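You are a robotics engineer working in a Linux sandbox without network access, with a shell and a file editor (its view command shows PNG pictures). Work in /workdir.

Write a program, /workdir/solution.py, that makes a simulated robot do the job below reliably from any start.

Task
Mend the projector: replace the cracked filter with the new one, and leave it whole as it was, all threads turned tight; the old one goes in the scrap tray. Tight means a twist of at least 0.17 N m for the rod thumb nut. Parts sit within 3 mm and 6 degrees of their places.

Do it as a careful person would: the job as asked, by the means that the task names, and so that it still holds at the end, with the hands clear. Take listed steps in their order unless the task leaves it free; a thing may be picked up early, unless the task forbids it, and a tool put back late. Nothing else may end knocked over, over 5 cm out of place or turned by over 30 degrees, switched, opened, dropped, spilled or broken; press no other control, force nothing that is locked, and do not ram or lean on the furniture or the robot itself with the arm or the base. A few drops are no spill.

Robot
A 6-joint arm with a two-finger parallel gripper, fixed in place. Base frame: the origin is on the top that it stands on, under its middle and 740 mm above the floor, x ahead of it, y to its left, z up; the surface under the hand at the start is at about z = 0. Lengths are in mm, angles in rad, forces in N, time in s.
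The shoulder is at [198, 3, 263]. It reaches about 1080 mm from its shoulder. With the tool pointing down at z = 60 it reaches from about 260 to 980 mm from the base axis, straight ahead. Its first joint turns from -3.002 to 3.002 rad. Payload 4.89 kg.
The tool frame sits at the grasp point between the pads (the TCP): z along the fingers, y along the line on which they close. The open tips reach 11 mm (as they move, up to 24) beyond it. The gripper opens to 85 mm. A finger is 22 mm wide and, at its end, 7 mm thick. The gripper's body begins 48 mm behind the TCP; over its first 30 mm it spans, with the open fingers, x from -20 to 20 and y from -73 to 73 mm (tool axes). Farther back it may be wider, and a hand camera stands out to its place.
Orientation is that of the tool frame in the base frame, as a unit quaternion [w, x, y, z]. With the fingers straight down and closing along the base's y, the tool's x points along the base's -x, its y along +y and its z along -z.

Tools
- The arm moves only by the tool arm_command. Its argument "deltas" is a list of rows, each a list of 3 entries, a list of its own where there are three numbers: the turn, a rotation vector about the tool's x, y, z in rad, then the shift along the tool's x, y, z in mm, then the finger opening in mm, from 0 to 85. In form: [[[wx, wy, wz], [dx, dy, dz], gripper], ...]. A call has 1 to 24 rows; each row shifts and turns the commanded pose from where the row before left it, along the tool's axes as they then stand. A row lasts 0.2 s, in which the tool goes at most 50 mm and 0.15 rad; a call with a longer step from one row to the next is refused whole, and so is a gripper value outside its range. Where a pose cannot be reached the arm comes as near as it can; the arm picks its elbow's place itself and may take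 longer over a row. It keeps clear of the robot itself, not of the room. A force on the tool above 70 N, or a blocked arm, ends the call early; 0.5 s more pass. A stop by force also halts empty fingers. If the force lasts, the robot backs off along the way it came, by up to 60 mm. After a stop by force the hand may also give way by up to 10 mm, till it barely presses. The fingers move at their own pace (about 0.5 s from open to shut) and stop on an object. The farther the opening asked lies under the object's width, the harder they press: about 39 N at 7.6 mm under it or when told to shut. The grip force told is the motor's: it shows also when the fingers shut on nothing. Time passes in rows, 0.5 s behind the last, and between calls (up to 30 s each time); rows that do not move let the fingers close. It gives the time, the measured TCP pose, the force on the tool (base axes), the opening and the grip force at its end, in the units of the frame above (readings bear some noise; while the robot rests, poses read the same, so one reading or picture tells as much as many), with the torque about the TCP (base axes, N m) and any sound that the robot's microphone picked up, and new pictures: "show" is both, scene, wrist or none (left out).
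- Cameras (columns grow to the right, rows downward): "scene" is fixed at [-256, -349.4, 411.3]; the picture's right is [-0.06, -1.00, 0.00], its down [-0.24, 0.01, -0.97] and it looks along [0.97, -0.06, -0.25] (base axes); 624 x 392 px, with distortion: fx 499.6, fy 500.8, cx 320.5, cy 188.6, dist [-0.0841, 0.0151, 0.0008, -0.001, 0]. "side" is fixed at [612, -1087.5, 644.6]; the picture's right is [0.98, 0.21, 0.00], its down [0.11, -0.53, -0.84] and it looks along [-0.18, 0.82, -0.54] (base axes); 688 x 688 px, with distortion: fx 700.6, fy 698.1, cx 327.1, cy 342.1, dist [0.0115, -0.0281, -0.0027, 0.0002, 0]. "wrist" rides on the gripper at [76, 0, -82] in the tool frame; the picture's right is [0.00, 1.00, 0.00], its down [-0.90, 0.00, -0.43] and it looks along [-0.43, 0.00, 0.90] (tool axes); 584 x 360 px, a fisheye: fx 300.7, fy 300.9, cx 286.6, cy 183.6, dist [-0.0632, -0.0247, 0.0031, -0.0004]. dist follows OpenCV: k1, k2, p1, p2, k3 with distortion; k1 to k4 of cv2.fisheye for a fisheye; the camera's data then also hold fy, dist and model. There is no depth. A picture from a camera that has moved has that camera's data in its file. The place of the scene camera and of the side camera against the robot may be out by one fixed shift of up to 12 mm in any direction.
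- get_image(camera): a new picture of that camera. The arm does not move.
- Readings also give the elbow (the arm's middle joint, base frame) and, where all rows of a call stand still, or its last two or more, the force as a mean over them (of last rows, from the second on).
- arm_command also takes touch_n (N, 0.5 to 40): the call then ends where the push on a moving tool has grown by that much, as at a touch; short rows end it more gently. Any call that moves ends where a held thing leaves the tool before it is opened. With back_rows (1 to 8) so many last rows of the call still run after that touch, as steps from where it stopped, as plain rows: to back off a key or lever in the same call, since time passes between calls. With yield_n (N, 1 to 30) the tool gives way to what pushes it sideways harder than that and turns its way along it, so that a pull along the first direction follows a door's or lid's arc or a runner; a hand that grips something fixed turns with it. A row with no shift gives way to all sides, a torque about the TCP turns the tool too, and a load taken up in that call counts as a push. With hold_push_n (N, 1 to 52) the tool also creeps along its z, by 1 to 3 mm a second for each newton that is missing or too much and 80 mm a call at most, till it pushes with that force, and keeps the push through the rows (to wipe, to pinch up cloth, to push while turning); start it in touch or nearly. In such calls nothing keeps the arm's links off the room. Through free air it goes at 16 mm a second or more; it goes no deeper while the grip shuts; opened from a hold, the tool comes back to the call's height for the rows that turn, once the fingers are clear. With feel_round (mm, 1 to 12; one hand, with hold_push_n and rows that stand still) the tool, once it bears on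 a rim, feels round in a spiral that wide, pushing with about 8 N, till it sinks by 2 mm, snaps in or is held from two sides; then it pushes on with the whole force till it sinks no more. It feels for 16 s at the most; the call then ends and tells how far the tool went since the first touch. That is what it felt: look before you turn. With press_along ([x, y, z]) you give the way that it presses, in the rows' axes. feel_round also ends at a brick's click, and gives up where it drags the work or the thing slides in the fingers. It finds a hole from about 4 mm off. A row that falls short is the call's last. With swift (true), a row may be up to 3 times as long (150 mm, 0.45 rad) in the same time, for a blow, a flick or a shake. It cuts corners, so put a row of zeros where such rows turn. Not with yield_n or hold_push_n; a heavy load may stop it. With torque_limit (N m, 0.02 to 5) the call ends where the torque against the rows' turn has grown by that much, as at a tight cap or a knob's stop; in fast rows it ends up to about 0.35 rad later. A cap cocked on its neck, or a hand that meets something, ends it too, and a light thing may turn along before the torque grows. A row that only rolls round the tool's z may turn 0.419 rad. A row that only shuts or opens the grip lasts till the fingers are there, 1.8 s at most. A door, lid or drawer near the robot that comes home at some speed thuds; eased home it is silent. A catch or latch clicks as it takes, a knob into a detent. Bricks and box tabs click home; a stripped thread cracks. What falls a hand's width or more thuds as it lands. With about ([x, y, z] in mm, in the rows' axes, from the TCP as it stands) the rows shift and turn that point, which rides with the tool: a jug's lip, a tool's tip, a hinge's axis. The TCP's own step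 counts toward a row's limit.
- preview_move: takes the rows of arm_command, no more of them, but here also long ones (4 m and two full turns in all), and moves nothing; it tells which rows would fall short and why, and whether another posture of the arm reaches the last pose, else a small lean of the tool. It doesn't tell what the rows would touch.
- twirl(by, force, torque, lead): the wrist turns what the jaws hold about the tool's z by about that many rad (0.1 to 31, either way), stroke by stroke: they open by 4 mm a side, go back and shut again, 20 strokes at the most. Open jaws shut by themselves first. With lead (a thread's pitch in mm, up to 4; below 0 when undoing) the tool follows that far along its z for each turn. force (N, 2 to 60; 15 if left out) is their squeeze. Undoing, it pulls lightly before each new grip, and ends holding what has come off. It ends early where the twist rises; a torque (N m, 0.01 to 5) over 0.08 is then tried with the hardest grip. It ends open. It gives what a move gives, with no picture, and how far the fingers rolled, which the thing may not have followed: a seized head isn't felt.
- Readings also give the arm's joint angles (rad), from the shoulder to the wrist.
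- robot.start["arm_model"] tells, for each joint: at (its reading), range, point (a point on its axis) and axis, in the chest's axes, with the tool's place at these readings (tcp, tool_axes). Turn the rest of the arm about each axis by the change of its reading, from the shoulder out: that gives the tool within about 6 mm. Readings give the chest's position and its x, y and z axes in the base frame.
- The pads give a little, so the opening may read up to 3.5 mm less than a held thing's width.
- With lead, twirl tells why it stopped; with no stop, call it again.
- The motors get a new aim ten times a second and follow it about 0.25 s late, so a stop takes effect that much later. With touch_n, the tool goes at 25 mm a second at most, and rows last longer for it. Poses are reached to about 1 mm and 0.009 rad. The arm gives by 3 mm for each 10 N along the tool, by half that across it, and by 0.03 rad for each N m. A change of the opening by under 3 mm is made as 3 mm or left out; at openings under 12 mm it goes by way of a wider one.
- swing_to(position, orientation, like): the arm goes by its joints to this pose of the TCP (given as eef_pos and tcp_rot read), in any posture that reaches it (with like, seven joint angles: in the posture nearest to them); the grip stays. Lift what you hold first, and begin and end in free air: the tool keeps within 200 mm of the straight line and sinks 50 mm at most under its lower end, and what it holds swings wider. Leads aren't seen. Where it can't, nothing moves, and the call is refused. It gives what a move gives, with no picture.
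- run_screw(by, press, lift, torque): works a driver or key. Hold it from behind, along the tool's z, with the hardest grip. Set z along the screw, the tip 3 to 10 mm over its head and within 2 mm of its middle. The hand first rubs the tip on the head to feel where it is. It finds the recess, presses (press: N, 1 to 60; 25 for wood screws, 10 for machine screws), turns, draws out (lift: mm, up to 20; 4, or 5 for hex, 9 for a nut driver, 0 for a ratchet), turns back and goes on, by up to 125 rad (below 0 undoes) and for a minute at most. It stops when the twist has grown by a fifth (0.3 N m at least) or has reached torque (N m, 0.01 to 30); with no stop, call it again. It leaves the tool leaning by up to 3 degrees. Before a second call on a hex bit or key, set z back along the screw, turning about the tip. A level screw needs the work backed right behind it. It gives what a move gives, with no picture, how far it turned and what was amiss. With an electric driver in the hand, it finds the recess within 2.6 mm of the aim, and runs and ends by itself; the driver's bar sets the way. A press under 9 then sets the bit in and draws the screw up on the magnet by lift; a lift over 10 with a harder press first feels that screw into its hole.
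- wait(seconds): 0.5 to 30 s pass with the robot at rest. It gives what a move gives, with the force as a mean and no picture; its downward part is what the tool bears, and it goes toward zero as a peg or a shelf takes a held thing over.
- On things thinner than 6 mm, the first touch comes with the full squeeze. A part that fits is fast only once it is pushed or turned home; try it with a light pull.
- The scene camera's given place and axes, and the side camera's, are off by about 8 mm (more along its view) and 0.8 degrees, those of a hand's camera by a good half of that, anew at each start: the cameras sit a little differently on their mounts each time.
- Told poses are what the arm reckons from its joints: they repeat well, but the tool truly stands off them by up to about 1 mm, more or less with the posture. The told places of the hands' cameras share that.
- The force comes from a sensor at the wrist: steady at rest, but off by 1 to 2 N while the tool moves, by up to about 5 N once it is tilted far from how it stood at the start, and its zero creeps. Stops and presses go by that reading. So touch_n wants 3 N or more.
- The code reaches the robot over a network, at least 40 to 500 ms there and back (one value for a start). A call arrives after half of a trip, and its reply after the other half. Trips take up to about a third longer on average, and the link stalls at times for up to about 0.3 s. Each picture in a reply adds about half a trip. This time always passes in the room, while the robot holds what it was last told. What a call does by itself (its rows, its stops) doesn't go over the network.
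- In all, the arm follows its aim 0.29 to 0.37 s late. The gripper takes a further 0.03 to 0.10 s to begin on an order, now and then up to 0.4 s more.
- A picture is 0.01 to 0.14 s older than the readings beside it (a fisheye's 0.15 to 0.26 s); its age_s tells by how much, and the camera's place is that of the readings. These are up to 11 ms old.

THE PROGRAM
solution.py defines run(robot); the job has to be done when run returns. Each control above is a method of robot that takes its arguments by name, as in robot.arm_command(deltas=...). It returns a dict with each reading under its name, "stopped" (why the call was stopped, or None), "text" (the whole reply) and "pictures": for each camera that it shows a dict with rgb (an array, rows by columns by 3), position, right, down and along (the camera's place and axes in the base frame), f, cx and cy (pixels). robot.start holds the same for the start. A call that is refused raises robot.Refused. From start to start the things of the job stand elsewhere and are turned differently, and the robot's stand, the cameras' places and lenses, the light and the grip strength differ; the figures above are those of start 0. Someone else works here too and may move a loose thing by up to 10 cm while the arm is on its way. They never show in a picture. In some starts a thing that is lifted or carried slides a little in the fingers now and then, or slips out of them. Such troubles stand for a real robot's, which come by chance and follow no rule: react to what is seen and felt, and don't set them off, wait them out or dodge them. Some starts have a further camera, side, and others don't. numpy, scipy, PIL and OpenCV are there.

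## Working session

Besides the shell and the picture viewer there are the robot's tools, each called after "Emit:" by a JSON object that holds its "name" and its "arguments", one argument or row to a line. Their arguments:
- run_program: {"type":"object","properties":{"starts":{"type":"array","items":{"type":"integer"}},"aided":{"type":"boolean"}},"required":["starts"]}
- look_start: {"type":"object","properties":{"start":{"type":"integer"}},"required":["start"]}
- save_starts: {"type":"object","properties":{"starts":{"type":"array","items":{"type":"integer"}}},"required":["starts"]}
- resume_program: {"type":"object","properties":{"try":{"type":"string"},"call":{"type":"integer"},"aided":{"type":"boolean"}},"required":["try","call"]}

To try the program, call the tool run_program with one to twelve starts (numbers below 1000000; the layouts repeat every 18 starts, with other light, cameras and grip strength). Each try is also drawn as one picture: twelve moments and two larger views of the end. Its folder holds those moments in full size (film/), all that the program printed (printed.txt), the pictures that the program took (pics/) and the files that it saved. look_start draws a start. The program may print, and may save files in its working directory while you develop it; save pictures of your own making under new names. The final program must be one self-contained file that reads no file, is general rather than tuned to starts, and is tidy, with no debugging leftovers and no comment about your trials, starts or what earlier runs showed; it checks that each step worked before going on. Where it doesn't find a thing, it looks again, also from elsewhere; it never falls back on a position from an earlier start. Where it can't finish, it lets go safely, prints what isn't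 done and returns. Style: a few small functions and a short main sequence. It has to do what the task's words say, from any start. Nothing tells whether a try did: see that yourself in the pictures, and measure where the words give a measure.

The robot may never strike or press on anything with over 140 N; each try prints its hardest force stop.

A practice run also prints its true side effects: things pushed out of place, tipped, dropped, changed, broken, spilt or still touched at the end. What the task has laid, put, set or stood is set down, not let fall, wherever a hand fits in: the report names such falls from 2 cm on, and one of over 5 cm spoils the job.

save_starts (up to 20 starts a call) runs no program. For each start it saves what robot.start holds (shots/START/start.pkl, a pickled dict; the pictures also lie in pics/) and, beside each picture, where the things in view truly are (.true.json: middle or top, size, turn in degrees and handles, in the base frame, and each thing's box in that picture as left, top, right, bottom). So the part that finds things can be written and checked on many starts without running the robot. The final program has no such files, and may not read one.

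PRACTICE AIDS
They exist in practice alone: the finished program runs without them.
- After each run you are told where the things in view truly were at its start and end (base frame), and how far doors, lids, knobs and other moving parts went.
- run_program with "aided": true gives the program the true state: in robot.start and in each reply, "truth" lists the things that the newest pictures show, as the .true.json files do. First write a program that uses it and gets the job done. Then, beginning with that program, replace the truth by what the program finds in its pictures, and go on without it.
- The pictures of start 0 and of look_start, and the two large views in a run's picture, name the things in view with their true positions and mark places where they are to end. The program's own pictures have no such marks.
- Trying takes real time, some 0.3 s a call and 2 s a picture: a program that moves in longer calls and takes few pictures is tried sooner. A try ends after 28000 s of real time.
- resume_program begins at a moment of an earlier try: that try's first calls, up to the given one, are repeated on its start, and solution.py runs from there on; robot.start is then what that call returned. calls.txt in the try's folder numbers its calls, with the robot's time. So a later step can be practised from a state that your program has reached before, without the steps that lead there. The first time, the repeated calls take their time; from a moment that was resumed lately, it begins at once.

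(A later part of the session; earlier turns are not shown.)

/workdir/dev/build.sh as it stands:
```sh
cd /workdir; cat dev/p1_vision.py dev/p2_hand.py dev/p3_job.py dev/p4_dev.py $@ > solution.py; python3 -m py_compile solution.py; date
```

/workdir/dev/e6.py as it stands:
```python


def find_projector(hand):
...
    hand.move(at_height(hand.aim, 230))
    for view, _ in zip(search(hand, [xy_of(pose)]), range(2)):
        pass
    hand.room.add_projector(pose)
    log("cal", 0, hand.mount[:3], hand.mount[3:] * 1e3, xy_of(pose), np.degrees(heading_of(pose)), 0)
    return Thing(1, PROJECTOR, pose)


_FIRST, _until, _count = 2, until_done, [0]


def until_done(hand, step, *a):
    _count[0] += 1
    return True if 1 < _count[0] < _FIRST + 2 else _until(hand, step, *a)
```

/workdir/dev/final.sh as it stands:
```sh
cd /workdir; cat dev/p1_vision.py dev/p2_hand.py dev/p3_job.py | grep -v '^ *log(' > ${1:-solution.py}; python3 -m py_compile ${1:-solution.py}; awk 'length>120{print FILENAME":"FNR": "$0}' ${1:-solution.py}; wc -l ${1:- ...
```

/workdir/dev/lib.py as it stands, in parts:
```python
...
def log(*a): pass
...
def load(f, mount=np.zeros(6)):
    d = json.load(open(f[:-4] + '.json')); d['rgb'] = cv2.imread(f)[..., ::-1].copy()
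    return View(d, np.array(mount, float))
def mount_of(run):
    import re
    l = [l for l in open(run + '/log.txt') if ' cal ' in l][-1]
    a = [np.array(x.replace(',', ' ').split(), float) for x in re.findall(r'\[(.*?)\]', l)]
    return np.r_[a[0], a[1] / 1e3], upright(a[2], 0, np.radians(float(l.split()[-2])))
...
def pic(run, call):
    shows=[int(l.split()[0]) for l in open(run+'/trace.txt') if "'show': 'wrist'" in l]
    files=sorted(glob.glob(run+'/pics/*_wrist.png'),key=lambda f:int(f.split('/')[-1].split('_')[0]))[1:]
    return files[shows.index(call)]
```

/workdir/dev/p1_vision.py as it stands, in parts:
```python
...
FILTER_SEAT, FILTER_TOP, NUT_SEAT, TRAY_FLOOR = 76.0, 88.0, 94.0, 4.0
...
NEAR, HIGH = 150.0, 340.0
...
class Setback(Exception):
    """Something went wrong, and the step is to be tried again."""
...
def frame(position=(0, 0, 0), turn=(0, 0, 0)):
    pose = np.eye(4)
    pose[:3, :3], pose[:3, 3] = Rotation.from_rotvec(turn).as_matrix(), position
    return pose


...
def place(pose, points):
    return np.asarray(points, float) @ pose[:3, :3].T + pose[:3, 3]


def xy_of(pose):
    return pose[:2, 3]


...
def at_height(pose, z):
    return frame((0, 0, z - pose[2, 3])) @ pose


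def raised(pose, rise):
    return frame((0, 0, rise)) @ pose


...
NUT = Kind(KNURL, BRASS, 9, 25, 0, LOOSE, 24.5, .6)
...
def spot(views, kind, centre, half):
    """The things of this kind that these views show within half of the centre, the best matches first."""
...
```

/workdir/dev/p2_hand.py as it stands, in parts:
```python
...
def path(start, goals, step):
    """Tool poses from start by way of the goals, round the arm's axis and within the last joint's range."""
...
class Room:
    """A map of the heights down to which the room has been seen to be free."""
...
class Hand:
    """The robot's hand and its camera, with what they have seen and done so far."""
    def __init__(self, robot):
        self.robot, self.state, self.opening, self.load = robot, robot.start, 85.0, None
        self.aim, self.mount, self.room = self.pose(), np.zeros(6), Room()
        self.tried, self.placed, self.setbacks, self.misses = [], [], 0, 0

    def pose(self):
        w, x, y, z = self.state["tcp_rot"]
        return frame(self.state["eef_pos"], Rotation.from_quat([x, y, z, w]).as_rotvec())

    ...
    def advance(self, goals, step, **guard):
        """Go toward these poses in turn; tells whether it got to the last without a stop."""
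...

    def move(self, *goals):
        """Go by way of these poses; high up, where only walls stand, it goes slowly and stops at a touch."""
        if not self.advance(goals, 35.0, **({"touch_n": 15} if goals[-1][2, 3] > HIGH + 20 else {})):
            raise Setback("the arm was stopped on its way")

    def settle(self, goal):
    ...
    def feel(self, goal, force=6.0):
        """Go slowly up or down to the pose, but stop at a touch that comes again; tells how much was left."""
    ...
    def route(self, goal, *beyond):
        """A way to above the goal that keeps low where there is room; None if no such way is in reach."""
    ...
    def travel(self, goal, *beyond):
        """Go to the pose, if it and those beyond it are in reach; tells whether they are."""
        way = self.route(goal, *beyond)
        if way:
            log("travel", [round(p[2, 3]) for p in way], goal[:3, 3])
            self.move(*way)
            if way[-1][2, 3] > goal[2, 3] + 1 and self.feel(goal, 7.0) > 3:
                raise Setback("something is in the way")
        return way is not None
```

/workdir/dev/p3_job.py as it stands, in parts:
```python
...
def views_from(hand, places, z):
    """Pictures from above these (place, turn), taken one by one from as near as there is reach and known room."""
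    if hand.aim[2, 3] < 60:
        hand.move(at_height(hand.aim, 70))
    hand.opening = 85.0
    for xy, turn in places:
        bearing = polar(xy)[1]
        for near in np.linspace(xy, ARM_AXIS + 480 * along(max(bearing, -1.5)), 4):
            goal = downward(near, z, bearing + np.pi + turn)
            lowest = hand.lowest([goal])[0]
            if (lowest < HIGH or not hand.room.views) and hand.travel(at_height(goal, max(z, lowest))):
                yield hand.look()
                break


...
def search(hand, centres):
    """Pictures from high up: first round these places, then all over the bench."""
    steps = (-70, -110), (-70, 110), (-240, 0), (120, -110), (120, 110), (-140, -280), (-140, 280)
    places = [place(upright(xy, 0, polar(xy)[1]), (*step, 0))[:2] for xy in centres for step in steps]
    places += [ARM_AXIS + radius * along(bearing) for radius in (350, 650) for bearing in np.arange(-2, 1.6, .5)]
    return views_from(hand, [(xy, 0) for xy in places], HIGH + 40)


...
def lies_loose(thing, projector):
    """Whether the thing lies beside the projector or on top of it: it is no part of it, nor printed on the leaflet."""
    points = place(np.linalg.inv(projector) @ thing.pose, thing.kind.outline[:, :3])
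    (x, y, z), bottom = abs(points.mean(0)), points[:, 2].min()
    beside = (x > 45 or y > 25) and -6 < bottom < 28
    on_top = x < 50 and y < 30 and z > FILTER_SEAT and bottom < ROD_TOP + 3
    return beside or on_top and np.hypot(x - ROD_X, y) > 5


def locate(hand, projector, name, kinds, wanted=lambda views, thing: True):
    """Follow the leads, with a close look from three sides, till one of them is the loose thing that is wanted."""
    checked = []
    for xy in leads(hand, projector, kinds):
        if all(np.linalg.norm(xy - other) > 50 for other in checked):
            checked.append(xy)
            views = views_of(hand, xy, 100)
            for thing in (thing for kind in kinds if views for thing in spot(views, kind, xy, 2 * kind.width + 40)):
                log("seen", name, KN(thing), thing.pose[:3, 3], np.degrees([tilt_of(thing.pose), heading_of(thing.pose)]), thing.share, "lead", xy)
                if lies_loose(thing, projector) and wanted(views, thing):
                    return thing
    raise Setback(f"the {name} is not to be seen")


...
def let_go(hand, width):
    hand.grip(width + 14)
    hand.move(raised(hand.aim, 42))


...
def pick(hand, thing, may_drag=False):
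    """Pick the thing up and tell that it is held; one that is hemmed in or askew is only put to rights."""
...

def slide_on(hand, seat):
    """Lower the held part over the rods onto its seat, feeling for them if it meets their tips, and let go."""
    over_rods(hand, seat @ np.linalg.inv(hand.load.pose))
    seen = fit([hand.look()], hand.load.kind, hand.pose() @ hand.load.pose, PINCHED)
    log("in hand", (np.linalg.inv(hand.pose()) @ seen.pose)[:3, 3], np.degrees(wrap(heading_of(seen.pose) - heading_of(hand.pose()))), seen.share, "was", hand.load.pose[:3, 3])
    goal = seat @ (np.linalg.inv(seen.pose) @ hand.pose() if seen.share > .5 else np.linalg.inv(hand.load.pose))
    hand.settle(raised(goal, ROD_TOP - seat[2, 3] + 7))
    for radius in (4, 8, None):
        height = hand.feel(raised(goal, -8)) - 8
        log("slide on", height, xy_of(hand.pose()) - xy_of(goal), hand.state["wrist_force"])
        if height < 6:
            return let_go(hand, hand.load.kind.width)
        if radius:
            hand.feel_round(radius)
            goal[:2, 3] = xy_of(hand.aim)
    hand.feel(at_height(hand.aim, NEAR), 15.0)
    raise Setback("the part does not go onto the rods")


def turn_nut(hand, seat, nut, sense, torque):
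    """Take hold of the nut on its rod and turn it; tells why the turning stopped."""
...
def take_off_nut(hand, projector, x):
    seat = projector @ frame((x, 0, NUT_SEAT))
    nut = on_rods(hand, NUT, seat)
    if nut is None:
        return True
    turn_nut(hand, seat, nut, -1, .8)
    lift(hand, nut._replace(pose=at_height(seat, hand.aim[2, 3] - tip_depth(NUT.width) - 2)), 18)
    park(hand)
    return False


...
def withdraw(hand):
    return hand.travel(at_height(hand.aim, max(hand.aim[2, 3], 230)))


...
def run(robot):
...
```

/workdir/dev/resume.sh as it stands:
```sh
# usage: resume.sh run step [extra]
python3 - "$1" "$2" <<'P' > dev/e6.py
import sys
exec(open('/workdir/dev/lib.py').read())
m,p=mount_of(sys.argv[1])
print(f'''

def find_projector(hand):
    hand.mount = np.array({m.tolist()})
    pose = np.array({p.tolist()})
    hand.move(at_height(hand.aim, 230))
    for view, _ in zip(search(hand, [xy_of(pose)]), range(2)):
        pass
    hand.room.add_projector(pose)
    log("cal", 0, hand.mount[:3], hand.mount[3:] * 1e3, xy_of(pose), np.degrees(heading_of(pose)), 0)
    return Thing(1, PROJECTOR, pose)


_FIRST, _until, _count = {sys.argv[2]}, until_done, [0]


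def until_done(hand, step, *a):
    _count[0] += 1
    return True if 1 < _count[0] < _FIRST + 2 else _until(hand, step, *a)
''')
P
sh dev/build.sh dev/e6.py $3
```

View /workdir/runs/029_start208/film.png

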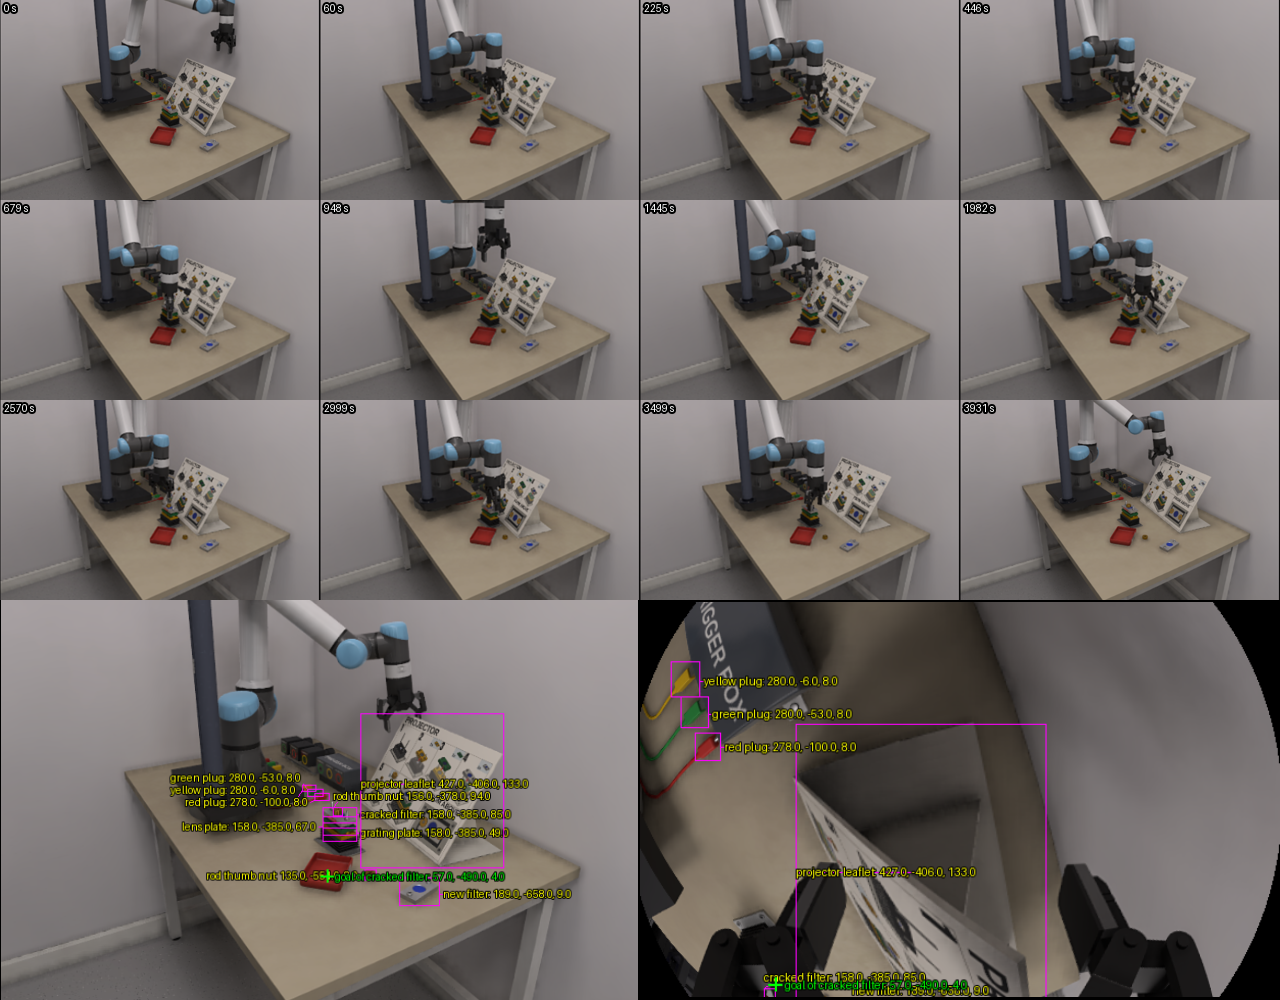

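```bash
cd /workdir; awk '$1>=465 && $1<=477' runs/029_start207/trace.txt | cut -c1-420; sed -n '465,476p' runs/029_start207/calls.txt | cut -c1-300; ls runs/029_start207/film
```

```text
465 arm_command {'deltas': (1, 0.0)} {'stopped': None, 'clock': 1115.3, 'eef_pos': [237.7, -407.3, 28.2], 'tcp_rot': [0.29, -0.171, 0.94, 0.054], 'wrist_force': [-2.8, 2.2, 0.6], 'mean force': [-2.62, 2.32, 0.33], 'moment': [-0.24, -0.32, -0.21], 'grip_width': 24.9, 'finger_force': 33.6}
466 arm_command {'deltas': (11, 0.0), 'touch_n': 15.0} {'stopped': None, 'clock': 1118.3, 'eef_pos': [237.5, -407.5, 71.0], 'tcp_rot': [0.29, -0.171, 0.94, 0.054], 'wrist_force': [-2.7, 2.1, -1.1], 'moment': [-0.2, -0.38, -0.21], 'grip_width': 24.9, 'finger_force': 33.7}
467 preview_move every row is in reach
468 arm_command {'deltas': (24, 0.0)} {'stopped': None, 'clock': 1124.2, 'eef_pos': [189.1, -432.6, 65.5], 'tcp_rot': [-0.153, 0.749, 0.618, 0.182], 'wrist_force': [0.5, -0.6, -0.9], 'moment': [0.14, 0.05, 0.08], 'grip_width': 24.9, 'finger_force': 33.9}
469 arm_command {'deltas': (15, 0.0)} {'stopped': None, 'clock': 1128.0, 'eef_pos': [165.6, -442.4, 65.3], 'tcp_rot': [-0.096, 0.864, 0.171, 0.463], 'wrist_force': [-3.6, 3.9, -2.3], 'moment': [-0.19, -0.51, -0.57], 'grip_width': 24.9, 'finger_force': 33.9}
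470 arm_command {'deltas': (14, 0.0), 'touch_n': 6.0} {'stopped': "stopped in row 13: the force on the tool changed by as much as was asked; the commanded pose now lies on the row's line, as far along as the tool got", 'clock': 1131.2, 'eef_pos': [164.7, -442.2, 22.8], 'tcp_rot': [-0.094, 0.865, 0.164, 0.466], 'wrist_force': [-3.0, 3.8, -0.2], 'moment': [-0.24, -0.42, -0.55], 'grip_width': 24.9, 'finger_force': 33.9,
471 arm_command {'deltas': (4, 0.0), 'touch_n': 6.0} {'stopped': "stopped in row 3: the force on the tool changed by as much as was asked; the commanded pose now lies on the row's line, as far along as the tool got", 'clock': 1132.4, 'eef_pos': [164.5, -442.3, 22.7], 'tcp_rot': [-0.091, 0.864, 0.164, 0.468], 'wrist_force': [-2.5, 4.1, 1.3], 'moment': [-0.3, -0.42, -0.59], 'grip_width': 24.9, 'finger_force': 33.6, 'st
472 arm_command {'deltas': (1, 38.9)} {'stopped': None, 'clock': 1133.6, 'eef_pos': [164.4, -442.2, 22.5], 'tcp_rot': [-0.092, 0.863, 0.161, 0.469], 'wrist_force': [-3.8, 4.5, -0.5], 'mean force': [-3.58, 4.34, -0.48], 'moment': [-0.32, -0.38, -0.63], 'grip_width': 38.9, 'finger_force': 0.0}
473 arm_command {'deltas': (2, 38.9)} {'stopped': None, 'clock': 1134.8, 'eef_pos': [164.5, -442.5, 58.2], 'tcp_rot': [-0.092, 0.864, 0.161, 0.468], 'wrist_force': [-3.1, 4.3, -1.9], 'moment': [-0.23, -0.49, -0.6], 'grip_width': 38.9, 'finger_force': 0.0, 'out of reach, approached as far as the arm can': "row 2 (row 2: the arm would meet the robot's body; short by 7.0 mm and 0.0 rad)"}
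474 arm_command {'deltas': (1, 38.9)} {'stopped': None, 'clock': 1135.8, 'eef_pos': [164.5, -442.6, 58.1], 'tcp_rot': [-0.092, 0.863, 0.161, 0.469], 'wrist_force': [-3.0, 4.3, -2.1], 'moment': [-0.23, -0.5, -0.59], 'grip_width': 38.9, 'finger_force': 0.1, 'out of reach, approached as far as the arm can': "row 1 (row 1: the arm would meet the robot's body; short by 12.0 mm and 0.0 rad)"}
475 arm_command {'deltas': (1, 38.9)} {'stopped': None, 'clock': 1136.8, 'eef_pos': [164.5, -442.6, 58.2], 'tcp_rot': [-0.092, 0.863, 0.161, 0.469], 'wrist_force': [-2.8, 4.0, -2.1], 'moment': [-0.19, -0.47, -0.56], 'grip_width': 38.9, 'finger_force': 0.1, 'out of reach, approached as far as the arm can': "row 1 (row 1: the arm would meet the robot's body; short by 12.0 mm and 0.0 rad)"}
476 arm_command {'deltas': (1, 38.9)} {'stopped': None, 'clock': 1137.8, 'eef_pos': [164.5, -442.6, 58.2], 'tcp_rot': [-0.092, 0.863, 0.161, 0.469], 'wrist_force': [-3.3, 4.3, -2.3], 'moment': [-0.22, -0.53, -0.62], 'grip_width': 38.9, 'finger_force': 0.1, 'out of reach, approached as far as the arm can': "row 1 (row 1: the arm would meet the robot's body; short by 12.0 mm and 0.0 rad)"}
477 arm_command {'deltas': (1, 38.9)} {'stopped': None, 'clock': 1138.8, 'eef_pos': [164.5, -442.6, 58.2], 'tcp_rot': [-0.092, 0.863, 0.161, 0.469], 'wrist_force': [-2.9, 4.3, -2.2], 'moment': [-0.22, -0.51, -0.59], 'grip_width': 38.9, 'finger_force': 0.1, 'out of reach, approached as far as the arm can': "row 1 (row 1: the arm would meet the robot's body; short by 12.0 mm and 0.0 rad)"}
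465 1115.3 s arm_command
466 1118.3 s arm_command
467 1118.6 s preview_move
468 1124.2 s arm_command
469 1128.0 s arm_command
470 1131.2 s arm_command
471 1132.4 s arm_command
472 1133.6 s arm_command
473 1134.8 s arm_command
474 1135.8 s arm_command
475 1136.8 s arm_command
476 1137.8 s arm_command
00_0s.png
01_30s.png
02_48s.png
03_65s.png
04_207s.png
05_299s.png
06_509s.png
07_631s.png
08_742s.png
09_869s.png
10_1019s.png
11_1174s.png
```

View /workdir/runs/029_start207/film.png

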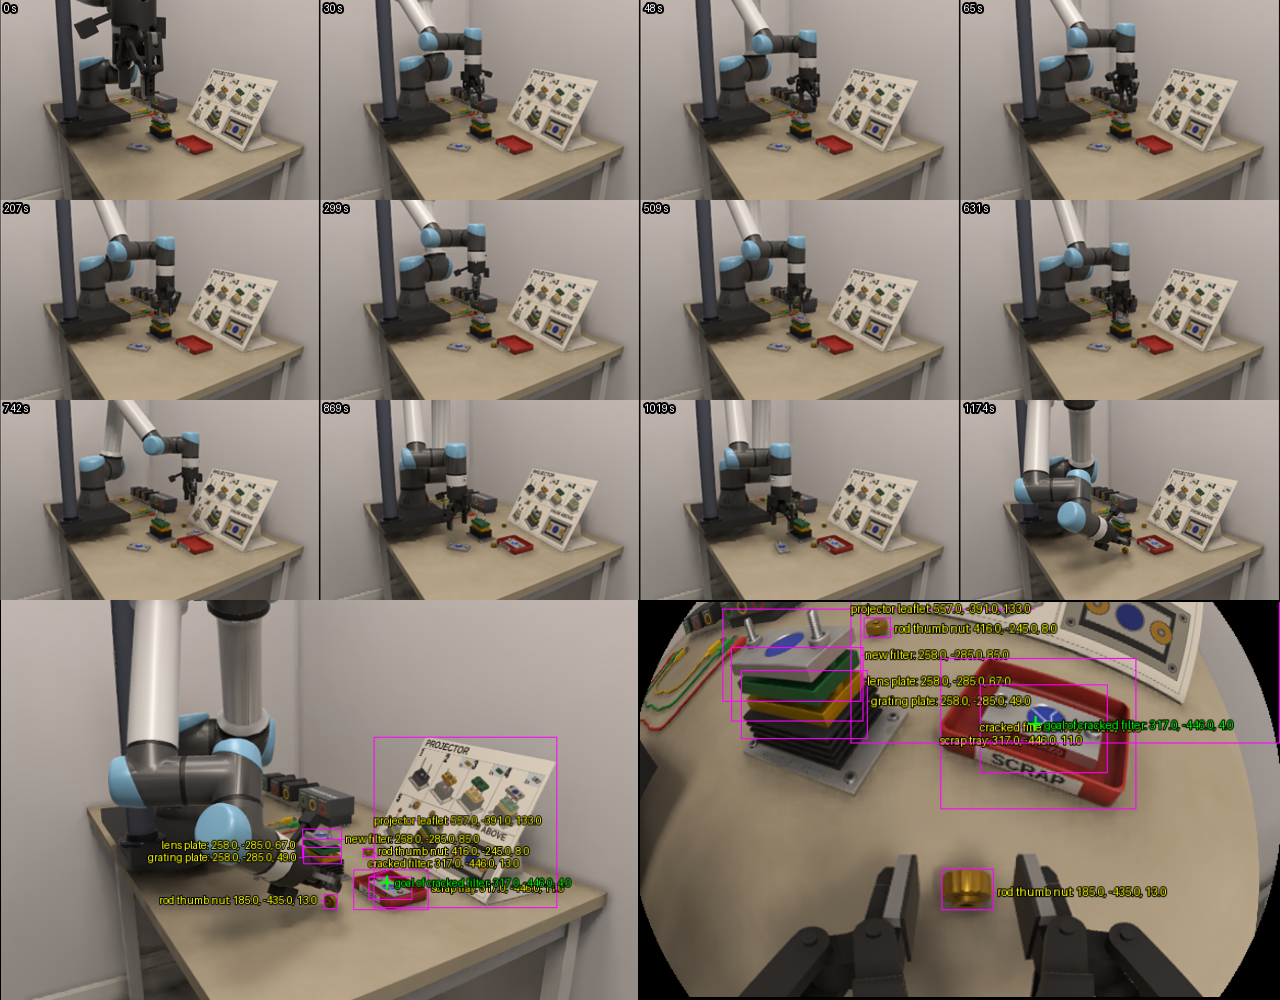

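```bash
cd /workdir; grep -h "drag" runs/029_start*/log.txt | cut -c1-200; grep -h "Refused\|refused\|touch_n" runs/029_start*/printed.txt | sort | uniq -c; grep -h "hold_push_n': 8" runs/029_start*/trace.txt | cut -c1-400; cat dev/lib.py
```

```text
import json, glob, cv2, numpy as np
exec(''.join(open(f'/workdir/dev/{p}.py').read() for p in ('p1_vision','p2_hand','p3_job')))
def log(*a): pass
def KN(thing): return [k for k, v in globals().items() if v is thing.kind][0]
np.set_printoptions(suppress=True, linewidth=200, precision=2)
def load(f, mount=np.zeros(6)):
    d = json.load(open(f[:-4] + '.json')); d['rgb'] = cv2.imread(f)[..., ::-1].copy()
    return View(d, np.array(mount, float))
def mount_of(run):
    import re
    l = [l for l in open(run + '/log.txt') if ' cal ' in l][-1]
    a = [np.array(x.replace(',', ' ').split(), float) for x in re.findall(r'\[(.*?)\]', l)]
    return np.r_[a[0], a[1] / 1e3], upright(a[2], 0, np.radians(float(l.split()[-2])))
def draw(view, kind, pose, half=45, k=4):
    o, px, ac, st, fall = edge_profiles(view, kind.outline, pose, 0)
    c = px.mean(0).astype(int); im = cv2.copyMakeBorder(view.lens['rgb'][..., ::-1], half, half, half, half, 0)
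    im = cv2.resize(im[c[1]:c[1] + 2 * half, c[0]:c[0] + 2 * half], None, fx=k, fy=k, interpolation=cv2.INTER_CUBIC)
    for p in px: cv2.circle(im, tuple(((p - c + half + .5) * k).astype(int).tolist()), 1, (255, 0, 255), -1)
    return im
def pic(run, call):
    shows=[int(l.split()[0]) for l in open(run+'/trace.txt') if "'show': 'wrist'" in l]
    files=sorted(glob.glob(run+'/pics/*_wrist.png'),key=lambda f:int(f.split('/')[-1].split('_')[0]))[1:]
    return files[shows.index(call)]
```

```bash
cd /workdir; export OMP_NUM_THREADS=1; python3 - <<'P'
import pickle,glob,json,numpy as np
np.set_printoptions(suppress=True,precision=1)
s=pickle.load(open(sorted(glob.glob('shots/*/start.pkl'))[0],'rb'))
m=s['arm_model']; print(m.keys() if isinstance(m,dict) else type(m)); print(m)
D=[]
for d in sorted(glob.glob('shots/*')):
    T={}
    for f in glob.glob(d+'/pics/*.true.json'):
        j=json.load(open(f))
        for t in (j if isinstance(j,list) else j.get('things',j)):
            T[t['name']]=t.get('centre') or t.get('middle') or t.get('top')
    if 'cracked filter' in T:
        c=np.array(T['cracked filter'][:2]); D.append([np.linalg.norm(np.array(T[n][:2])-c) if n in T else 0 for n in ('new filter','scrap tray')])
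D=np.array(D); print(len(D), D.max(0), np.sort(D[:,0])[-8:], np.sort(D[:,1])[-8:])
P
head -3 runs/028_start126/calls.txt; head -5 runs/028_start126/log.txt | cut -c1-200; grep -n "SETBACK\|==" runs/026_start126/printed.txt | head -3; wc -l runs/028_start126/calls.txt runs/028_start126/trace.txt; cat dev/e7.py | head -40
```

```text
dict_keys(['at', 'range', 'point', 'axis', 'slides', 'tcp', 'tool_axes'])
{'at': [-1.54497, 0.08762, 0.0, 1.60518, 1.69419, 1.57132, -1.54584], 'range': [[-2.96706, 2.96706], [-1.65806, 1.95477], [0.0, 0.0], [0.03491, 2.86234], [-1.15192, 4.76475], [-2.96706, 2.96706], [-3.05433, 3.05433]], 'point': [[60.0, 0.0, 0.0], [198.0, 3.6, 0.0], [198.0, 3.6, 0.0], [68.0, -37.0, 423.4], [78.0, -426.0, 375.6], [205.0, -422.7, 375.6], [207.5, -522.8, 275.8]], 'axis': [[0.0, 0.0, 1.0], [0.9997, 0.0259, 0.0], [0.0, 0.0, 0.0], [0.9997, 0.0259, 0.0], [-0.9997, -0.0259, 0.0], [-0.0259, 0.9997, -0.0012], [-0.0005, -0.0013, -1.0]], 'slides': [False, False, False, False, False, False, False], 'tcp': [207.5, -523.0, 133.7], 'tool_axes': [[-1.0, -0.0008, 0.0005], [-0.0008, 1.0, -0.0013], [-0.0005, -0.0013, -1.0]]}
18 [301.5 245.7] [196.7 206.6 209.2 214.1 227.2 234.1 274.8 301.5] [169.2 169.2 169.2 169.5 169.5 169.5 219.1 245.7]
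1 0.3 s preview_move
2 21.0 s arm_command
3 29.0 s arm_command
#0 0s == find_projector []
#2 727s travel [340, 340, 340, 340, 340, 340, 340, 340, 340, 340, 340, 380] [ 405.81 -354.7   380.  ]
#5 744s travel [380, 380, 380, 380, 380, 380, 380, 380, 380, 380, 380] [ 525.3  -169.98  380.  ]
#8 755s travel [380, 380, 380, 380, 380, 380, 380, 380, 380, 380, 380] [ 322.82 -170.01  380.  ]
#10 766s cal 0 [ 2.62  3.71 -3.17] [-12.24  10.09  -0.02] [ 524.33 -300.36] 135.02 0
   543 runs/028_start126/calls.txt
   714 runs/028_start126/trace.txt
  1257 total


_D = {}
_look = Hand.look


def _lk(self):
    v = _look(self)
    _D["truth"] = [(t["name"][:9], t.get("centre"), t["yaw"], t.get("tilt")) for t in self.state.get("truth", []) if "filter" in t["name"] or "nut" in t["name"]]
    return v


Hand.look = _lk
_locate = locate


def locate(*a, **k):
    try:
        return _locate(*a, **k)
    finally:
        log("TRUTH", _D.get("truth"))
```

```bash
cd /workdir; export OMP_NUM_THREADS=1; for p in p1_vision p2_hand p3_job; do cp dev/$p.py dev/v6_$p.py; done
python3 - <<'P'
import re
def sub(f,a,b):
    s=open(f).read(); assert s.count(a)==1,(f,a,s.count(a)); open(f,'w').write(s.replace(a,b))
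H,J='dev/p2_hand.py','dev/p3_job.py'
sub(H,'''        self.aim, self.mount, self.room = self.pose(), np.zeros(6), Room()
''','''        self.aim, self.trail, self.mount, self.room = self.pose(), [self.pose()], np.zeros(6), Room()
''')
sub(H,'''    def move(self, *goals):
        """Go by way of these poses; high up, where only walls stand, it goes slowly and stops at a touch."""
        if not self.advance(goals, 35.0, **({"touch_n": 15} if goals[-1][2, 3] > HIGH + 20 else {})):
            raise Setback("the arm was stopped on its way")
''','''    def move(self, *goals, **guard):
        """Go by way of these poses; if it does not get there, it goes back along its last journey."""
        if not self.advance(goals, 35.0, **guard):
            passed = np.argmin([np.linalg.norm((pose - self.aim) * [100, 100, 100, 1]) for pose in self.trail])
            self.trail = self.trail[:max(passed, 1)]
            log("backing out", len(self.trail), self.trail[0][:3, 3])
            self.advance(self.trail[::-1], 35.0)
            raise Setback("the arm was stopped on its way")
''')
sub(H,'''        """Go to the pose, if it and those beyond it are in reach; tells whether they are."""
        way = self.route(goal, *beyond)
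        if way:
            log("travel", [round(p[2, 3]) for p in way], goal[:3, 3])
            self.move(*way)
''','''        """Go to the pose, if it and those beyond it are in reach; tells whether they are."""
        way = self.route(goal, *beyond)
        if way:
            log("travel", [round(p[2, 3]) for p in way], goal[:3, 3])
            self.trail, exploring = way, not beyond or max(pose[2, 3] for pose in way) >= HIGH
            self.move(*way, **({"touch_n": 15} if exploring else {}))
''')
sub(J,'''        hand.move(at_height(hand.aim, 70))
''','''        hand.move(at_height(hand.aim, 70))
''')
sub(J,'''        if all(np.linalg.norm(xy - other) > 50 for other in checked):
''','''        if np.linalg.norm(xy - xy_of(projector)) < 500 and all(np.linalg.norm(xy - old) > 50 for old in checked):
''')
sub(J,'''def slide_on(hand, seat):''','''def clear_top(hand, projector):
    """Pick up a nut that the latest pictures show lying on the projector; tells whether there was none."""
    for nut in spot(list(hand.room.views)[-3:], NUT, xy_of(projector), 60):
        if nut.pose[2, 3] > FILTER_SEAT and lies_loose(nut, projector):
            log("nut on top", nut.pose[:3, 3], nut.share)
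            pick(hand, nut)
            return False
    return True


def slide_on(hand, seat):''')
sub(J,'''    if nut is None:
        return True
    turn_nut(hand, seat, nut, -1, .8)''','''    if nut is None:
        return clear_top(hand, projector)
    turn_nut(hand, seat, nut, -1, .8)''')
P
cat > dev/t25.py <<'P'
exec(open('/workdir/dev/lib.py').read())
import sys,re,time
from multiprocessing import Pool
def job(run):
    out=[]
    try: m,p=mount_of(run)
    except Exception as e: return []
    step=''
    for l in open(run+'/log.txt'):
        if '==' in l: step=l.split('==')[1].split()[0]
        if 'on rods NUT' in l and step=='take_off_nut' and float(re.search(r'\[\[([\d.]+)',l).group(1))<.6:
            call=int(l.split()[0][1:])
            shows=[int(x.split()[0]) for x in open(run+'/trace.txt') if "'show': 'wrist'" in x]
            calls=[c for c in shows if c<=call][-3:]
            views=[load(pic(run,c),m) for c in calls]; t=time.time()
            nuts=spot(views,NUT,xy_of(p),60)
            out.append((run[5:],call,round(time.time()-t,1),[(place(np.linalg.inv(p),n.pose[:3,3]).round().tolist(),round(n.share,2),bool(n.pose[2,3]>FILTER_SEAT and lies_loose(n,p))) for n in nuts]))
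    return out
runs=sorted(r for k in sys.argv[1:] for r in glob.glob(f'runs/{k}_*'))
for o in Pool(4).imap(job,runs):
    for x in o: print(*x,flush=True)
P
nproc; timeout 560 python3 dev/t25.py 024 029 2>&1 | cut -c1-200; awk '$2>715 && $2<728' runs/026_start126/calls.txt | head
```

```text
1
024_start104 64 2.0 [([34.0, -0.0, 94.0], np.float64(1.0), False)]
024_start104 101 2.3 [([26.0, -8.0, 39.0], np.float64(0.82), False)]
024_start105 65 2.2 [([34.0, 0.0, 94.0], np.float64(0.99), False)]
024_start105 102 0.0 []
024_start112 64 2.1 [([35.0, 0.0, 94.0], np.float64(0.98), False)]
024_start112 102 2.0 [([27.0, 4.0, 46.0], np.float64(0.66), False)]
024_start113 268 2.1 [([34.0, -0.0, 94.0], np.float64(1.0), False)]
024_start113 307 2.3 [([-1.0, 6.0, 42.0], np.float64(0.72), False)]
024_start114 65 2.1 [([35.0, 0.0, 94.0], np.float64(0.96), False)]
024_start114 140 0.0 []
024_start115 66 1.8 [([-45.0, 4.0, 38.0], np.float64(0.69), False)]
024_start115 104 0.0 []
024_start116 83 1.8 [([34.0, -0.0, 94.0], np.float64(1.0), False)]
024_start116 117 3.8 []
024_start117 214 3.9 [([34.0, 0.0, 94.0], np.float64(1.0), False), ([-0.0, 4.0, 30.0], np.float64(0.61), False)]
024_start117 249 1.8 [([-8.0, 22.0, 24.0], np.float64(0.73), False)]
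024_start118 74 3.9 [([34.0, -0.0, 94.0], np.float64(1.0), False), ([34.0, -0.0, 94.0], np.float64(1.0), False)]
024_start118 104 4.2 []
024_start119 61 1.5 [([34.0, 0.0, 94.0], np.float64(0.96), False)]
024_start119 98 3.9 [([24.0, 2.0, 34.0], np.float64(0.64), False)]
024_start120 79 2.0 [([34.0, -0.0, 94.0], np.float64(1.0), False)]
024_start120 136 0.0 []
024_start125 64 4.1 [([34.0, 0.0, 94.0], np.float64(0.99), False), ([34.0, 0.0, 94.0], np.float64(0.99), False)]
024_start125 101 0.0 []
029_start200 67 4.5 [([34.0, -0.0, 94.0], np.float64(1.0), False), ([34.0, 0.0, 94.0], np.float64(0.96), False)]
029_start200 104 0.0 []
029_start201 62 6.3 [([0.0, -7.0, 44.0], np.float64(0.7), False)]
029_start201 95 1.9 [([6.0, 2.0, 5.0], np.float64(0.66), False)]
029_start202 58 4.0 [([34.0, 0.0, 94.0], np.float64(1.0), False)]
029_start202 92 6.1 [([27.0, -10.0, 45.0], np.float64(0.61), False)]
029_start203 57 8.4 [([33.0, 0.0, 94.0], np.float64(1.0), False)]
029_start203 88 6.3 [([34.0, 53.0, 16.0], np.float64(1.0), False), ([28.0, -1.0, 48.0], np.float64(0.86), False)]
029_start204 61 2.1 [([34.0, -0.0, 94.0], np.float64(0.96), False)]
029_start204 99 0.0 []
029_start206 64 2.0 [([34.0, 0.0, 94.0], np.float64(1.0), False)]
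029_start206 99 1.9 [([31.0, -4.0, 56.0], np.float64(0.97), False)]
029_start207 57 3.6 [([34.0, 0.0, 94.0], np.float64(1.0), False), ([4.0, -0.0, 10.0], np.float64(0.6), False)]
029_start207 91 2.0 [([27.0, -9.0, 44.0], np.float64(0.61), False)]
029_start208 70 1.9 [([34.0, -0.0, 94.0], np.float64(1.0), False)]
029_start208 102 1.8 [([7.0, -3.0, 86.0], np.float64(1.0), True)]
029_start209 62 1.9 [([34.0, -0.0, 94.0], np.float64(1.0), False)]
029_start209 98 1.9 []
029_start210 65 1.8 [([34.0, -0.0, 94.0], np.float64(0.95), False)]
029_start210 101 0.0 []
029_start212 65 1.8 [([34.0, -0.0, 94.0], np.float64(1.0), False)]
029_start212 105 0.9 []
029_start213 64 1.5 [([34.0, -0.0, 94.0], np.float64(0.98), False)]
029_start213 99 0.0 []
123 715.1 s arm_command
124 716.2 s arm_command
125 719.2 s arm_command
126 720.3 s arm_command
127 723.3 s arm_command
128 723.5 s preview_move
129 725.3 s arm_command
130 725.5 s preview_move
131 727.9 s arm_command
```

```bash
cd /workdir; export OMP_NUM_THREADS=1; python3 - <<'P'
def sub(f,a,b):
    s=open(f).read(); assert s.count(a)==1,(f,a,s.count(a)); open(f,'w').write(s.replace(a,b))
H,J='dev/p2_hand.py','dev/p3_job.py'
sub(H,'''            self.trail, exploring = way, not beyond or max(pose[2, 3] for pose in way) >= HIGH
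            self.move(*way, **({"touch_n": 15} if exploring else {}))
''','''            # An empty hand may be on its way to unknown parts of the room, and so is one that has to go high.
            self.trail, wary = way, not self.load or max(pose[2, 3] for pose in way) >= HIGH
            self.move(*way, **({"touch_n": 15} if wary else {}))
''')
sub(J,'''    beside = (x > 45 or y > 25) and''','''    beside = (x > 48 or y > 27) and''')
P
sh dev/resume.sh runs/026_start126 2 dev/e7.py; sed -n '120,131p' runs/026_start126/calls.txt; head -3 runs/028_start126/trace.txt | cut -c1-200; grep -v "travel\|costs\|PREVIEW" runs/028_start126/log.txt | sed 's/array//g' | cut -c1-200 | head -40
```

```text
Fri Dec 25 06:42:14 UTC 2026
120 710.6 s arm_command
121 710.8 s preview_move
122 714.1 s arm_command
123 715.1 s arm_command
124 716.2 s arm_command
125 719.2 s arm_command
126 720.3 s arm_command
127 723.3 s arm_command
128 723.5 s preview_move
129 725.3 s arm_command
130 725.5 s preview_move
131 727.9 s arm_command
1 arm_command {'deltas': (3, 85.0)} {'stopped': None, 'clock': 726.6, 'eef_pos': [631.0, -353.0, 230.2], 'tcp_rot': [0.001, 0.384, 0.924, -0.003], 'wrist_force': [-0.3, -1.0, -0.1], 'moment': [0.12, -
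   truth [('new filter', [532.0, -509.0, 9.0], 64.0, 0), ('rod thumb nut', [404.0, -204.0, 8.0], 107.0, 0), ('rod thumb nut', [448.0, -408.0, 8.0], -142.0, 0), ('cracked filter', [590.0, -335.0, 13.0]
2 preview_move every row is in reach
#0 0s == find_projector []
#10 766s cal 0 [ 2.62  3.71 -3.17] [-12.24  10.09  -0.02] [ 524.33 -300.36] 135.02 0
#10 766s == scrap_filter []
#19 781s seen scrap tray TRAY [ 684.36 -382.4     0.  ] [  0.   138.36] 0.68 lead [ 666.24 -373.24]
#19 781s TRUTH [['new filte', [532.0, -509.0, 9.0], 64.0, 0], ['rod thumb', [404.0, -204.0, 8.0], 107.0, 0], ['rod thumb', [448.0, -408.0, 8.0], -142.0, 0], ['cracked f', [590.0, -335.0, 13.0], -128.0
#28 796s on rods FITTED_FILTER 3 [[0.99, ([ -0.09,  -0.41, -19.84])]]
#37 812s seen cracked filter FILTER [ 532.4  -508.77   -0.3 ] [ 0.15 64.22] 0.98 lead [ 532.81 -509.05]
#46 827s seen cracked filter FILTER [ 589.86 -334.4     3.42] [ 8.84 52.03] 0.97 lead [ 592.82 -335.63]
#46 827s TRUTH [['new filte', [532.0, -509.0, 9.0], 64.0, 0], ['rod thumb', [404.0, -204.0, 8.0], 107.0, 0], ['rod thumb', [448.0, -408.0, 8.0], -142.0, 0], ['cracked f', [590.0, -335.0, 13.0], -128.0
#51 840s hover 0.88 [ 0.3   0.53 -0.72] [ 603.11 -319.42   24.34] [-127.97    0.  ]
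#57 846s straddle 34.86 [-0.01 -0.48 34.86]
#58 848s SETBACK the fingers met something
#58 848s == scrap_filter []
#69 869s seen scrap tray TRAY [ 684.02 -382.41    0.  ] [  0.  138.4] 0.85 lead [ 693.36 -387.58]
#69 869s TRUTH [['new filte', [532.0, -509.0, 9.0], 64.0, 0], ['rod thumb', [404.0, -204.0, 8.0], 107.0, 0], ['rod thumb', [448.0, -408.0, 8.0], -142.0, 0], ['cracked f', [590.0, -335.0, 13.0], -128.0
#78 884s on rods FITTED_FILTER 3 [[0.98, ([ -0.26,  -0.3 , -19.86])]]
#87 899s seen cracked filter FILTER [ 590.1  -334.42    3.21] [ 7.76 51.89] 0.94 lead [ 592.9  -335.43]
#87 899s TRUTH [['new filte', [532.0, -509.0, 9.0], 64.0, 0], ['rod thumb', [404.0, -204.0, 8.0], 107.0, 0], ['rod thumb', [448.0, -408.0, 8.0], -142.0, 0], ['cracked f', [590.0, -335.0, 13.0], -128.0
#93 918s hover 0.95 [-0.72 -0.46 -0.93] [ 603.22 -319.44   24.77] [51.89  0.  ]
#99 925s straddle 34.33 [-0.12 -0.46 34.33]
#100 926s SETBACK the fingers met something
#100 926s == scrap_filter []
#110 942s seen scrap tray TRAY [ 684.21 -382.1     0.  ] [  0.   138.41] 1.0 lead [ 690.31 -389.45]
#110 942s TRUTH [['new filte', [532.0, -509.0, 9.0], 64.0, 0], ['rod thumb', [404.0, -204.0, 8.0], 107.0, 0], ['rod thumb', [448.0, -408.0, 8.0], -142.0, 0], ['cracked f', [590.0, -335.0, 13.0], -128.
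#119 957s on rods FITTED_FILTER 3 [[0.94, ([ -0.28,  -0.38, -19.83])]]
#128 973s seen cracked filter FILTER [ 532.55 -508.76   -0.29] [ 0.29 64.18] 0.98 lead [ 532.87 -509.18]
#138 989s seen cracked filter FILTER [ 590.01 -334.26    3.31] [ 8.23 52.06] 0.96 lead [ 593.54 -340.24]
#138 989s TRUTH [['new filte', [532.0, -509.0, 9.0], 64.0, 0], ['rod thumb', [404.0, -204.0, 8.0], 107.0, 0], ['rod thumb', [448.0, -408.0, 8.0], -142.0, 0], ['cracked f', [590.0, -335.0, 13.0], -128.
#143 1000s hover 0.83 [ 0.04 -0.   -0.3 ] [ 597.71 -336.14   45.57] [169.88  17.19]
#145 1005s way out [3.43 3.18 2.87 2.57 2.25 2.09 2.   1.93 1.8  1.85 2.09 2.43 2.83 3.26 3.58 3.84 3.67 3.38 3.06 2.84 2.63 2.29 1.97 1.77 1.77 1.83 1.76 1.77 1.88 2.17 2.56 3.02 3.38 3.72 3.82 3.68]
 194.28 192.18 188.67 183.77 177.54 170.01 161.27 151.38]
#145 1005s drag 15.19 22.26 [13.89 78.78]
#146 1010s dragged [611.5, -258.8, 38.6] [0.3, -5.0, 7.1]
#147 1011s == scrap_filter []
#156 1028s seen scrap tray TRAY [ 684.33 -382.16    0.  ] [  0.   138.39] 0.86 lead [ 678.9  -365.83]
#156 1028s TRUTH [['new filte', [532.0, -509.0, 9.0], 64.0, 0], ['rod thumb', [404.0, -204.0, 8.0], 107.0, 0], ['rod thumb', [448.0, -408.0, 8.0], -142.0, 0], ['cracked f', [607.0, -267.0, 12.0], -100
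#165 1043s on rods FITTED_FILTER 3 [[0.99, ([ -0.33,  -0.39, -19.74])]]
#174 1059s seen cracked filter FILTER [ 532.48 -508.87   -0.52] [ 0.63 64.13] 0.96 lead [ 532.63 -509.1 ]
#183 1074s seen cracked filter FILTER [ 607.72 -267.27    2.15] [ 3.06 80.19] 0.98 lead [ 609.15 -266.86]
#183 1074s TRUTH [['new filte', [532.0, -509.0, 9.0], 64.0, 0], ['rod thumb', [404.0, -204.0, 8.0], 107.0, 0], ['rod thumb', [448.0, -408.0, 8.0], -142.0, 0], ['cracked f', [607.0, -267.0, 12.0], -100Traceback (most recent call last):
  File "<stdin>", line 3, in <module>
  File "<string>", line 11, in mount_of
FileNotFoundError: [Errno 2] No such file or directory: 'runs/026_start126/log.txt'
```

```bash
cd /workdir; export OMP_NUM_THREADS=1; sh dev/resume.sh runs/028_start126 2 dev/e7.py; cat dev/e6.py | head -8
```

```text
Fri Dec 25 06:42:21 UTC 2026


def find_projector(hand):
    hand.mount = np.array([2.62, 3.71, -3.17, -0.012240000000000001, 0.01009, -2e-05])
    pose = np.array([[-0.7073535649320248, -0.706859911282254, 0.0, 524.33], [0.706859911282254, -0.7073535649320248, 0.0, -300.36], [0.0, 0.0, 1.0, 0.0], [0.0, 0.0, 0.0, 1.0]])
    hand.move(at_height(hand.aim, 230))
    for view, _ in zip(search(hand, [xy_of(pose)]), range(2)):
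        pass
```

Emit:
{"name": "resume_program", "arguments": {
  "try": "026_start126",
  "call": 129,
  "aided": true
}}

```text
start 126: the program ran to its end; ended at 2147 s after 458 calls; force stops 0; side effects: none; picture: runs/030_start126/film.png
truly, at the start (base frame, mm): grating plate middle [524.0, -300.0, 49.0], turned -45.0 degrees; lens plate middle [524.0, -300.0, 67.0], turned -45.0 degrees; new filter middle [532.0, -509.0, 9.0], turned 64.0 degrees; rod thumb nut middle [500.0, -276.0, 102.0], turned -45.0 degrees; rod thumb nut middle [548.0, -324.0, 102.0], turned -45.0 degrees; cracked filter middle [524.0, -300.0, 85.0], turned -45.0 degrees; scrap tray top [676.0, -375.0, 4.0], turned -45.0 degrees; green plug middle [375.0, 20.0, 8.0], turned -45.0 degrees; yellow plug middle [342.0, 53.0, 8.0], turned -45.0 degrees; red plug middle [407.0, -14.0, 8.0], turned -45.0 degrees
truly, at the end (base frame, mm): grating plate middle [524.0, -300.0, 49.0], turned -45.0 degrees; lens plate middle [524.0, -301.0, 67.0], turned -45.0 degrees; new filter middle [524.0, -300.0, 85.0], turned 135.0 degrees; rod thumb nut middle [548.0, -324.0, 101.0], turned 33.0 degrees; rod thumb nut middle [500.0, -276.0, 101.0], turned 124.0 degrees; cracked filter middle [683.0, -383.0, 13.0], turned 138.0 degrees; scrap tray top [684.0, -382.0, 4.0], turned -42.0 degrees; scrap tray middle [684.0, -382.0, 11.0], turned -42.0 degrees; projector leaflet middle [772.0, -187.0, 133.0], turned -50.0 degrees; red plug middle [407.0, -14.0, 8.0], turned -45.0 degrees; green plug middle [375.0, 20.0, 8.0], turned -45.0 degrees; yellow plug middle [342.0, 53.0, 8.0], turned -45.0 degrees
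scrap filter: the fingers met something
scrap filter: the fingers met something
scrap filter: the thing is not where it was seen
The projector is mended.
```

```bash
cd /workdir; grep "drag" runs/030_start126/log.txt | cut -c1-200; grep -h "hold_push_n': 8" runs/030_start126/trace.txt | cut -c1-400; grep "STOP\|SETBACK" runs/030_start126/log.txt | cut -c1-200; sh dev/resume.sh runs/029_start208 1 dev/e7.py
```

```text
#141 1110s drag 15.49 22.29 [13.89 78.78]
#142 1115s dragged [610.8, -259.0, 38.7] [0.4, -4.4, 6.3]
142 arm_command {'deltas': (21, 0.0), 'hold_push_n': 8, 'touch_n': 20} {'stopped': None, 'clock': 1115.1, 'eef_pos': [610.8, -259.0, 38.7], 'tcp_rot': [-0.147, 0.086, 0.985, 0.015], 'wrist_force': [0.4, -4.4, 6.3], 'moment': [0.18, 0.09, -0.09], 'grip_width': 0.0, 'finger_force': 26.1}
#56 885s SETBACK the fingers met something
#96 994s SETBACK the fingers met something
#184 1238s SETBACK the thing is not where it was seen
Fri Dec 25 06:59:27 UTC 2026
```

Emit:
{"name": "resume_program", "arguments": {
  "try": "029_start208",
  "call": 92,
  "aided": true
}}

```text
start 208: the program ran to its end; ended at 1529 s after 323 calls; force stops 0; side effects: none; picture: runs/031_start208/film.png
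truly, at the start (base frame, mm): grating plate middle [158.0, -385.0, 49.0], turned -90.0 degrees; lens plate middle [158.0, -385.0, 67.0], turned -90.0 degrees; new filter middle [189.0, -658.0, 9.0], turned 12.0 degrees; rod thumb nut middle [158.0, -351.0, 101.0], turned -90.0 degrees; rod thumb nut middle [158.0, -419.0, 101.0], turned -90.0 degrees; cracked filter middle [158.0, -385.0, 85.0], turned -90.0 degrees; scrap tray top [57.0, -490.0, 4.0], turned 42.0 degrees; projector leaflet middle [339.0, -382.0, 133.0], turned -95.0 degrees
truly, at the end (base frame, mm): grating plate middle [158.0, -385.0, 49.0], turned -90.0 degrees; lens plate middle [158.0, -385.0, 67.0], turned -90.0 degrees; new filter middle [158.0, -385.0, 85.0], turned 90.0 degrees; rod thumb nut middle [158.0, -419.0, 101.0], turned -166.0 degrees; rod thumb nut middle [158.0, -351.0, 101.0], turned -59.0 degrees; cracked filter middle [57.0, -491.0, 13.0], turned 43.0 degrees; scrap tray top [57.0, -490.0, 4.0], turned 42.0 degrees; projector leaflet middle [339.0, -382.0, 133.0], turned -95.0 degrees; scrap tray middle [57.0, -490.0, 11.0], turned 42.0 degrees; red plug middle [278.0, -100.0, 8.0], turned -90.0 degrees; green plug middle [280.0, -53.0, 8.0], turned -90.0 degrees; yellow plug middle [280.0, -6.0, 8.0], turned -90.0 degrees
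The projector is mended.
```

```bash
cd /workdir; grep -v "travel\|costs\|PREVIEW\|TRUTH" runs/031_start208/log.txt | sed 's/array//g' | cut -c1-170 | head -22
cat > dev/e8.py <<'P'


def _run(robot):
    hand = Hand(robot)
    hand.opening = 0.0
    goal = frame((165.1, -442.8, 64.5), Rotation.from_quat([0.864, 0.171, 0.463, -0.096]).as_rotvec())
    way = [at_height(p, 65) for p in [hand.aim] + path(hand.aim, [goal], 25.0)]
    hand.trail = way
    hand.move(*way)
    hand.feel(raised(goal, -50))
    try:
        let_go(hand, 24.9)
        hand.move(at_height(hand.aim, 70))
    except Setback as e:
        print("setback", e, hand.state["eef_pos"], hand.state["tcp_rot"])
    print(withdraw(hand), hand.state["eef_pos"], hand.state["tcp_rot"], hand.state["clock"])
P
sh dev/build.sh dev/e8.py
```

```text
#0 0s == find_projector []
#28 565s cal 0 [ 1.08 -0.25 -2.09] [ 5.14 -0.2  -2.19] [ 157.93 -384.52] 89.9 0
#28 565s == take_off_nut [34.0]
#37 593s on rods NUT 3 [[0.21, ([-1.66,  3.59, 14.02])]]
#37 593s nut on top [ 160.32 -377.65   86.47] 0.93
#41 604s hover 1.0 [-0.18 -0.56 -0.9 ] [ 160.55 -377.76  112.81] [84.98  0.  ]
#46 612s straddle 0.59 [0.25 0.06 0.59]
#47 613s grip 24.8 28.4 [-0.4, 0.4, 0.8]
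#52 624s set down -0.23 [135.0, -574.3, 26.9] 0.0
#54 627s == take_off_nut [34.0]
#63 651s on rods NUT 3 [[0.18, ([-1.36, -0.37, 13.68])]]
#63 651s == scrap_filter []
#72 672s seen scrap tray TRAY [  57.1  -489.51    0.  ] [ 0.   42.26] 0.86 lead [  56.6  -493.03]
#81 693s on rods FITTED_FILTER 3 [[1.0, ([ 0.13,  0.14, -0.01])]]
#85 700s hover 1.0 [ 0.36  0.24 -0.1 ] [ 158.06 -384.38  100.29] [89.9  0. ]
#87 705s straddle 0.59 [-0.16 -0.42 -0.59]
#88 706s grip 43.9 28.4 [-0.4, 0.9, 1.0]
#92 715s hover 0.6 [ 1.19  1.1  -1.29] [  57.23 -489.5    27.81] [-137.74    0.26]
#94 720s set down -0.11 [57.1, -489.9, 27.7] 0.26
#96 722s == scrap_filter []
#106 742s seen scrap tray TRAY [  57.06 -489.77    0.  ] [ 0.   42.28] 0.73 lead [  48.07 -475.93]
#115 762s on rods FITTED_FILTER 3 [[1.0, ([ -0.09,  -0.16, -20.06])]]
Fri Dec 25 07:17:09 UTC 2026
```

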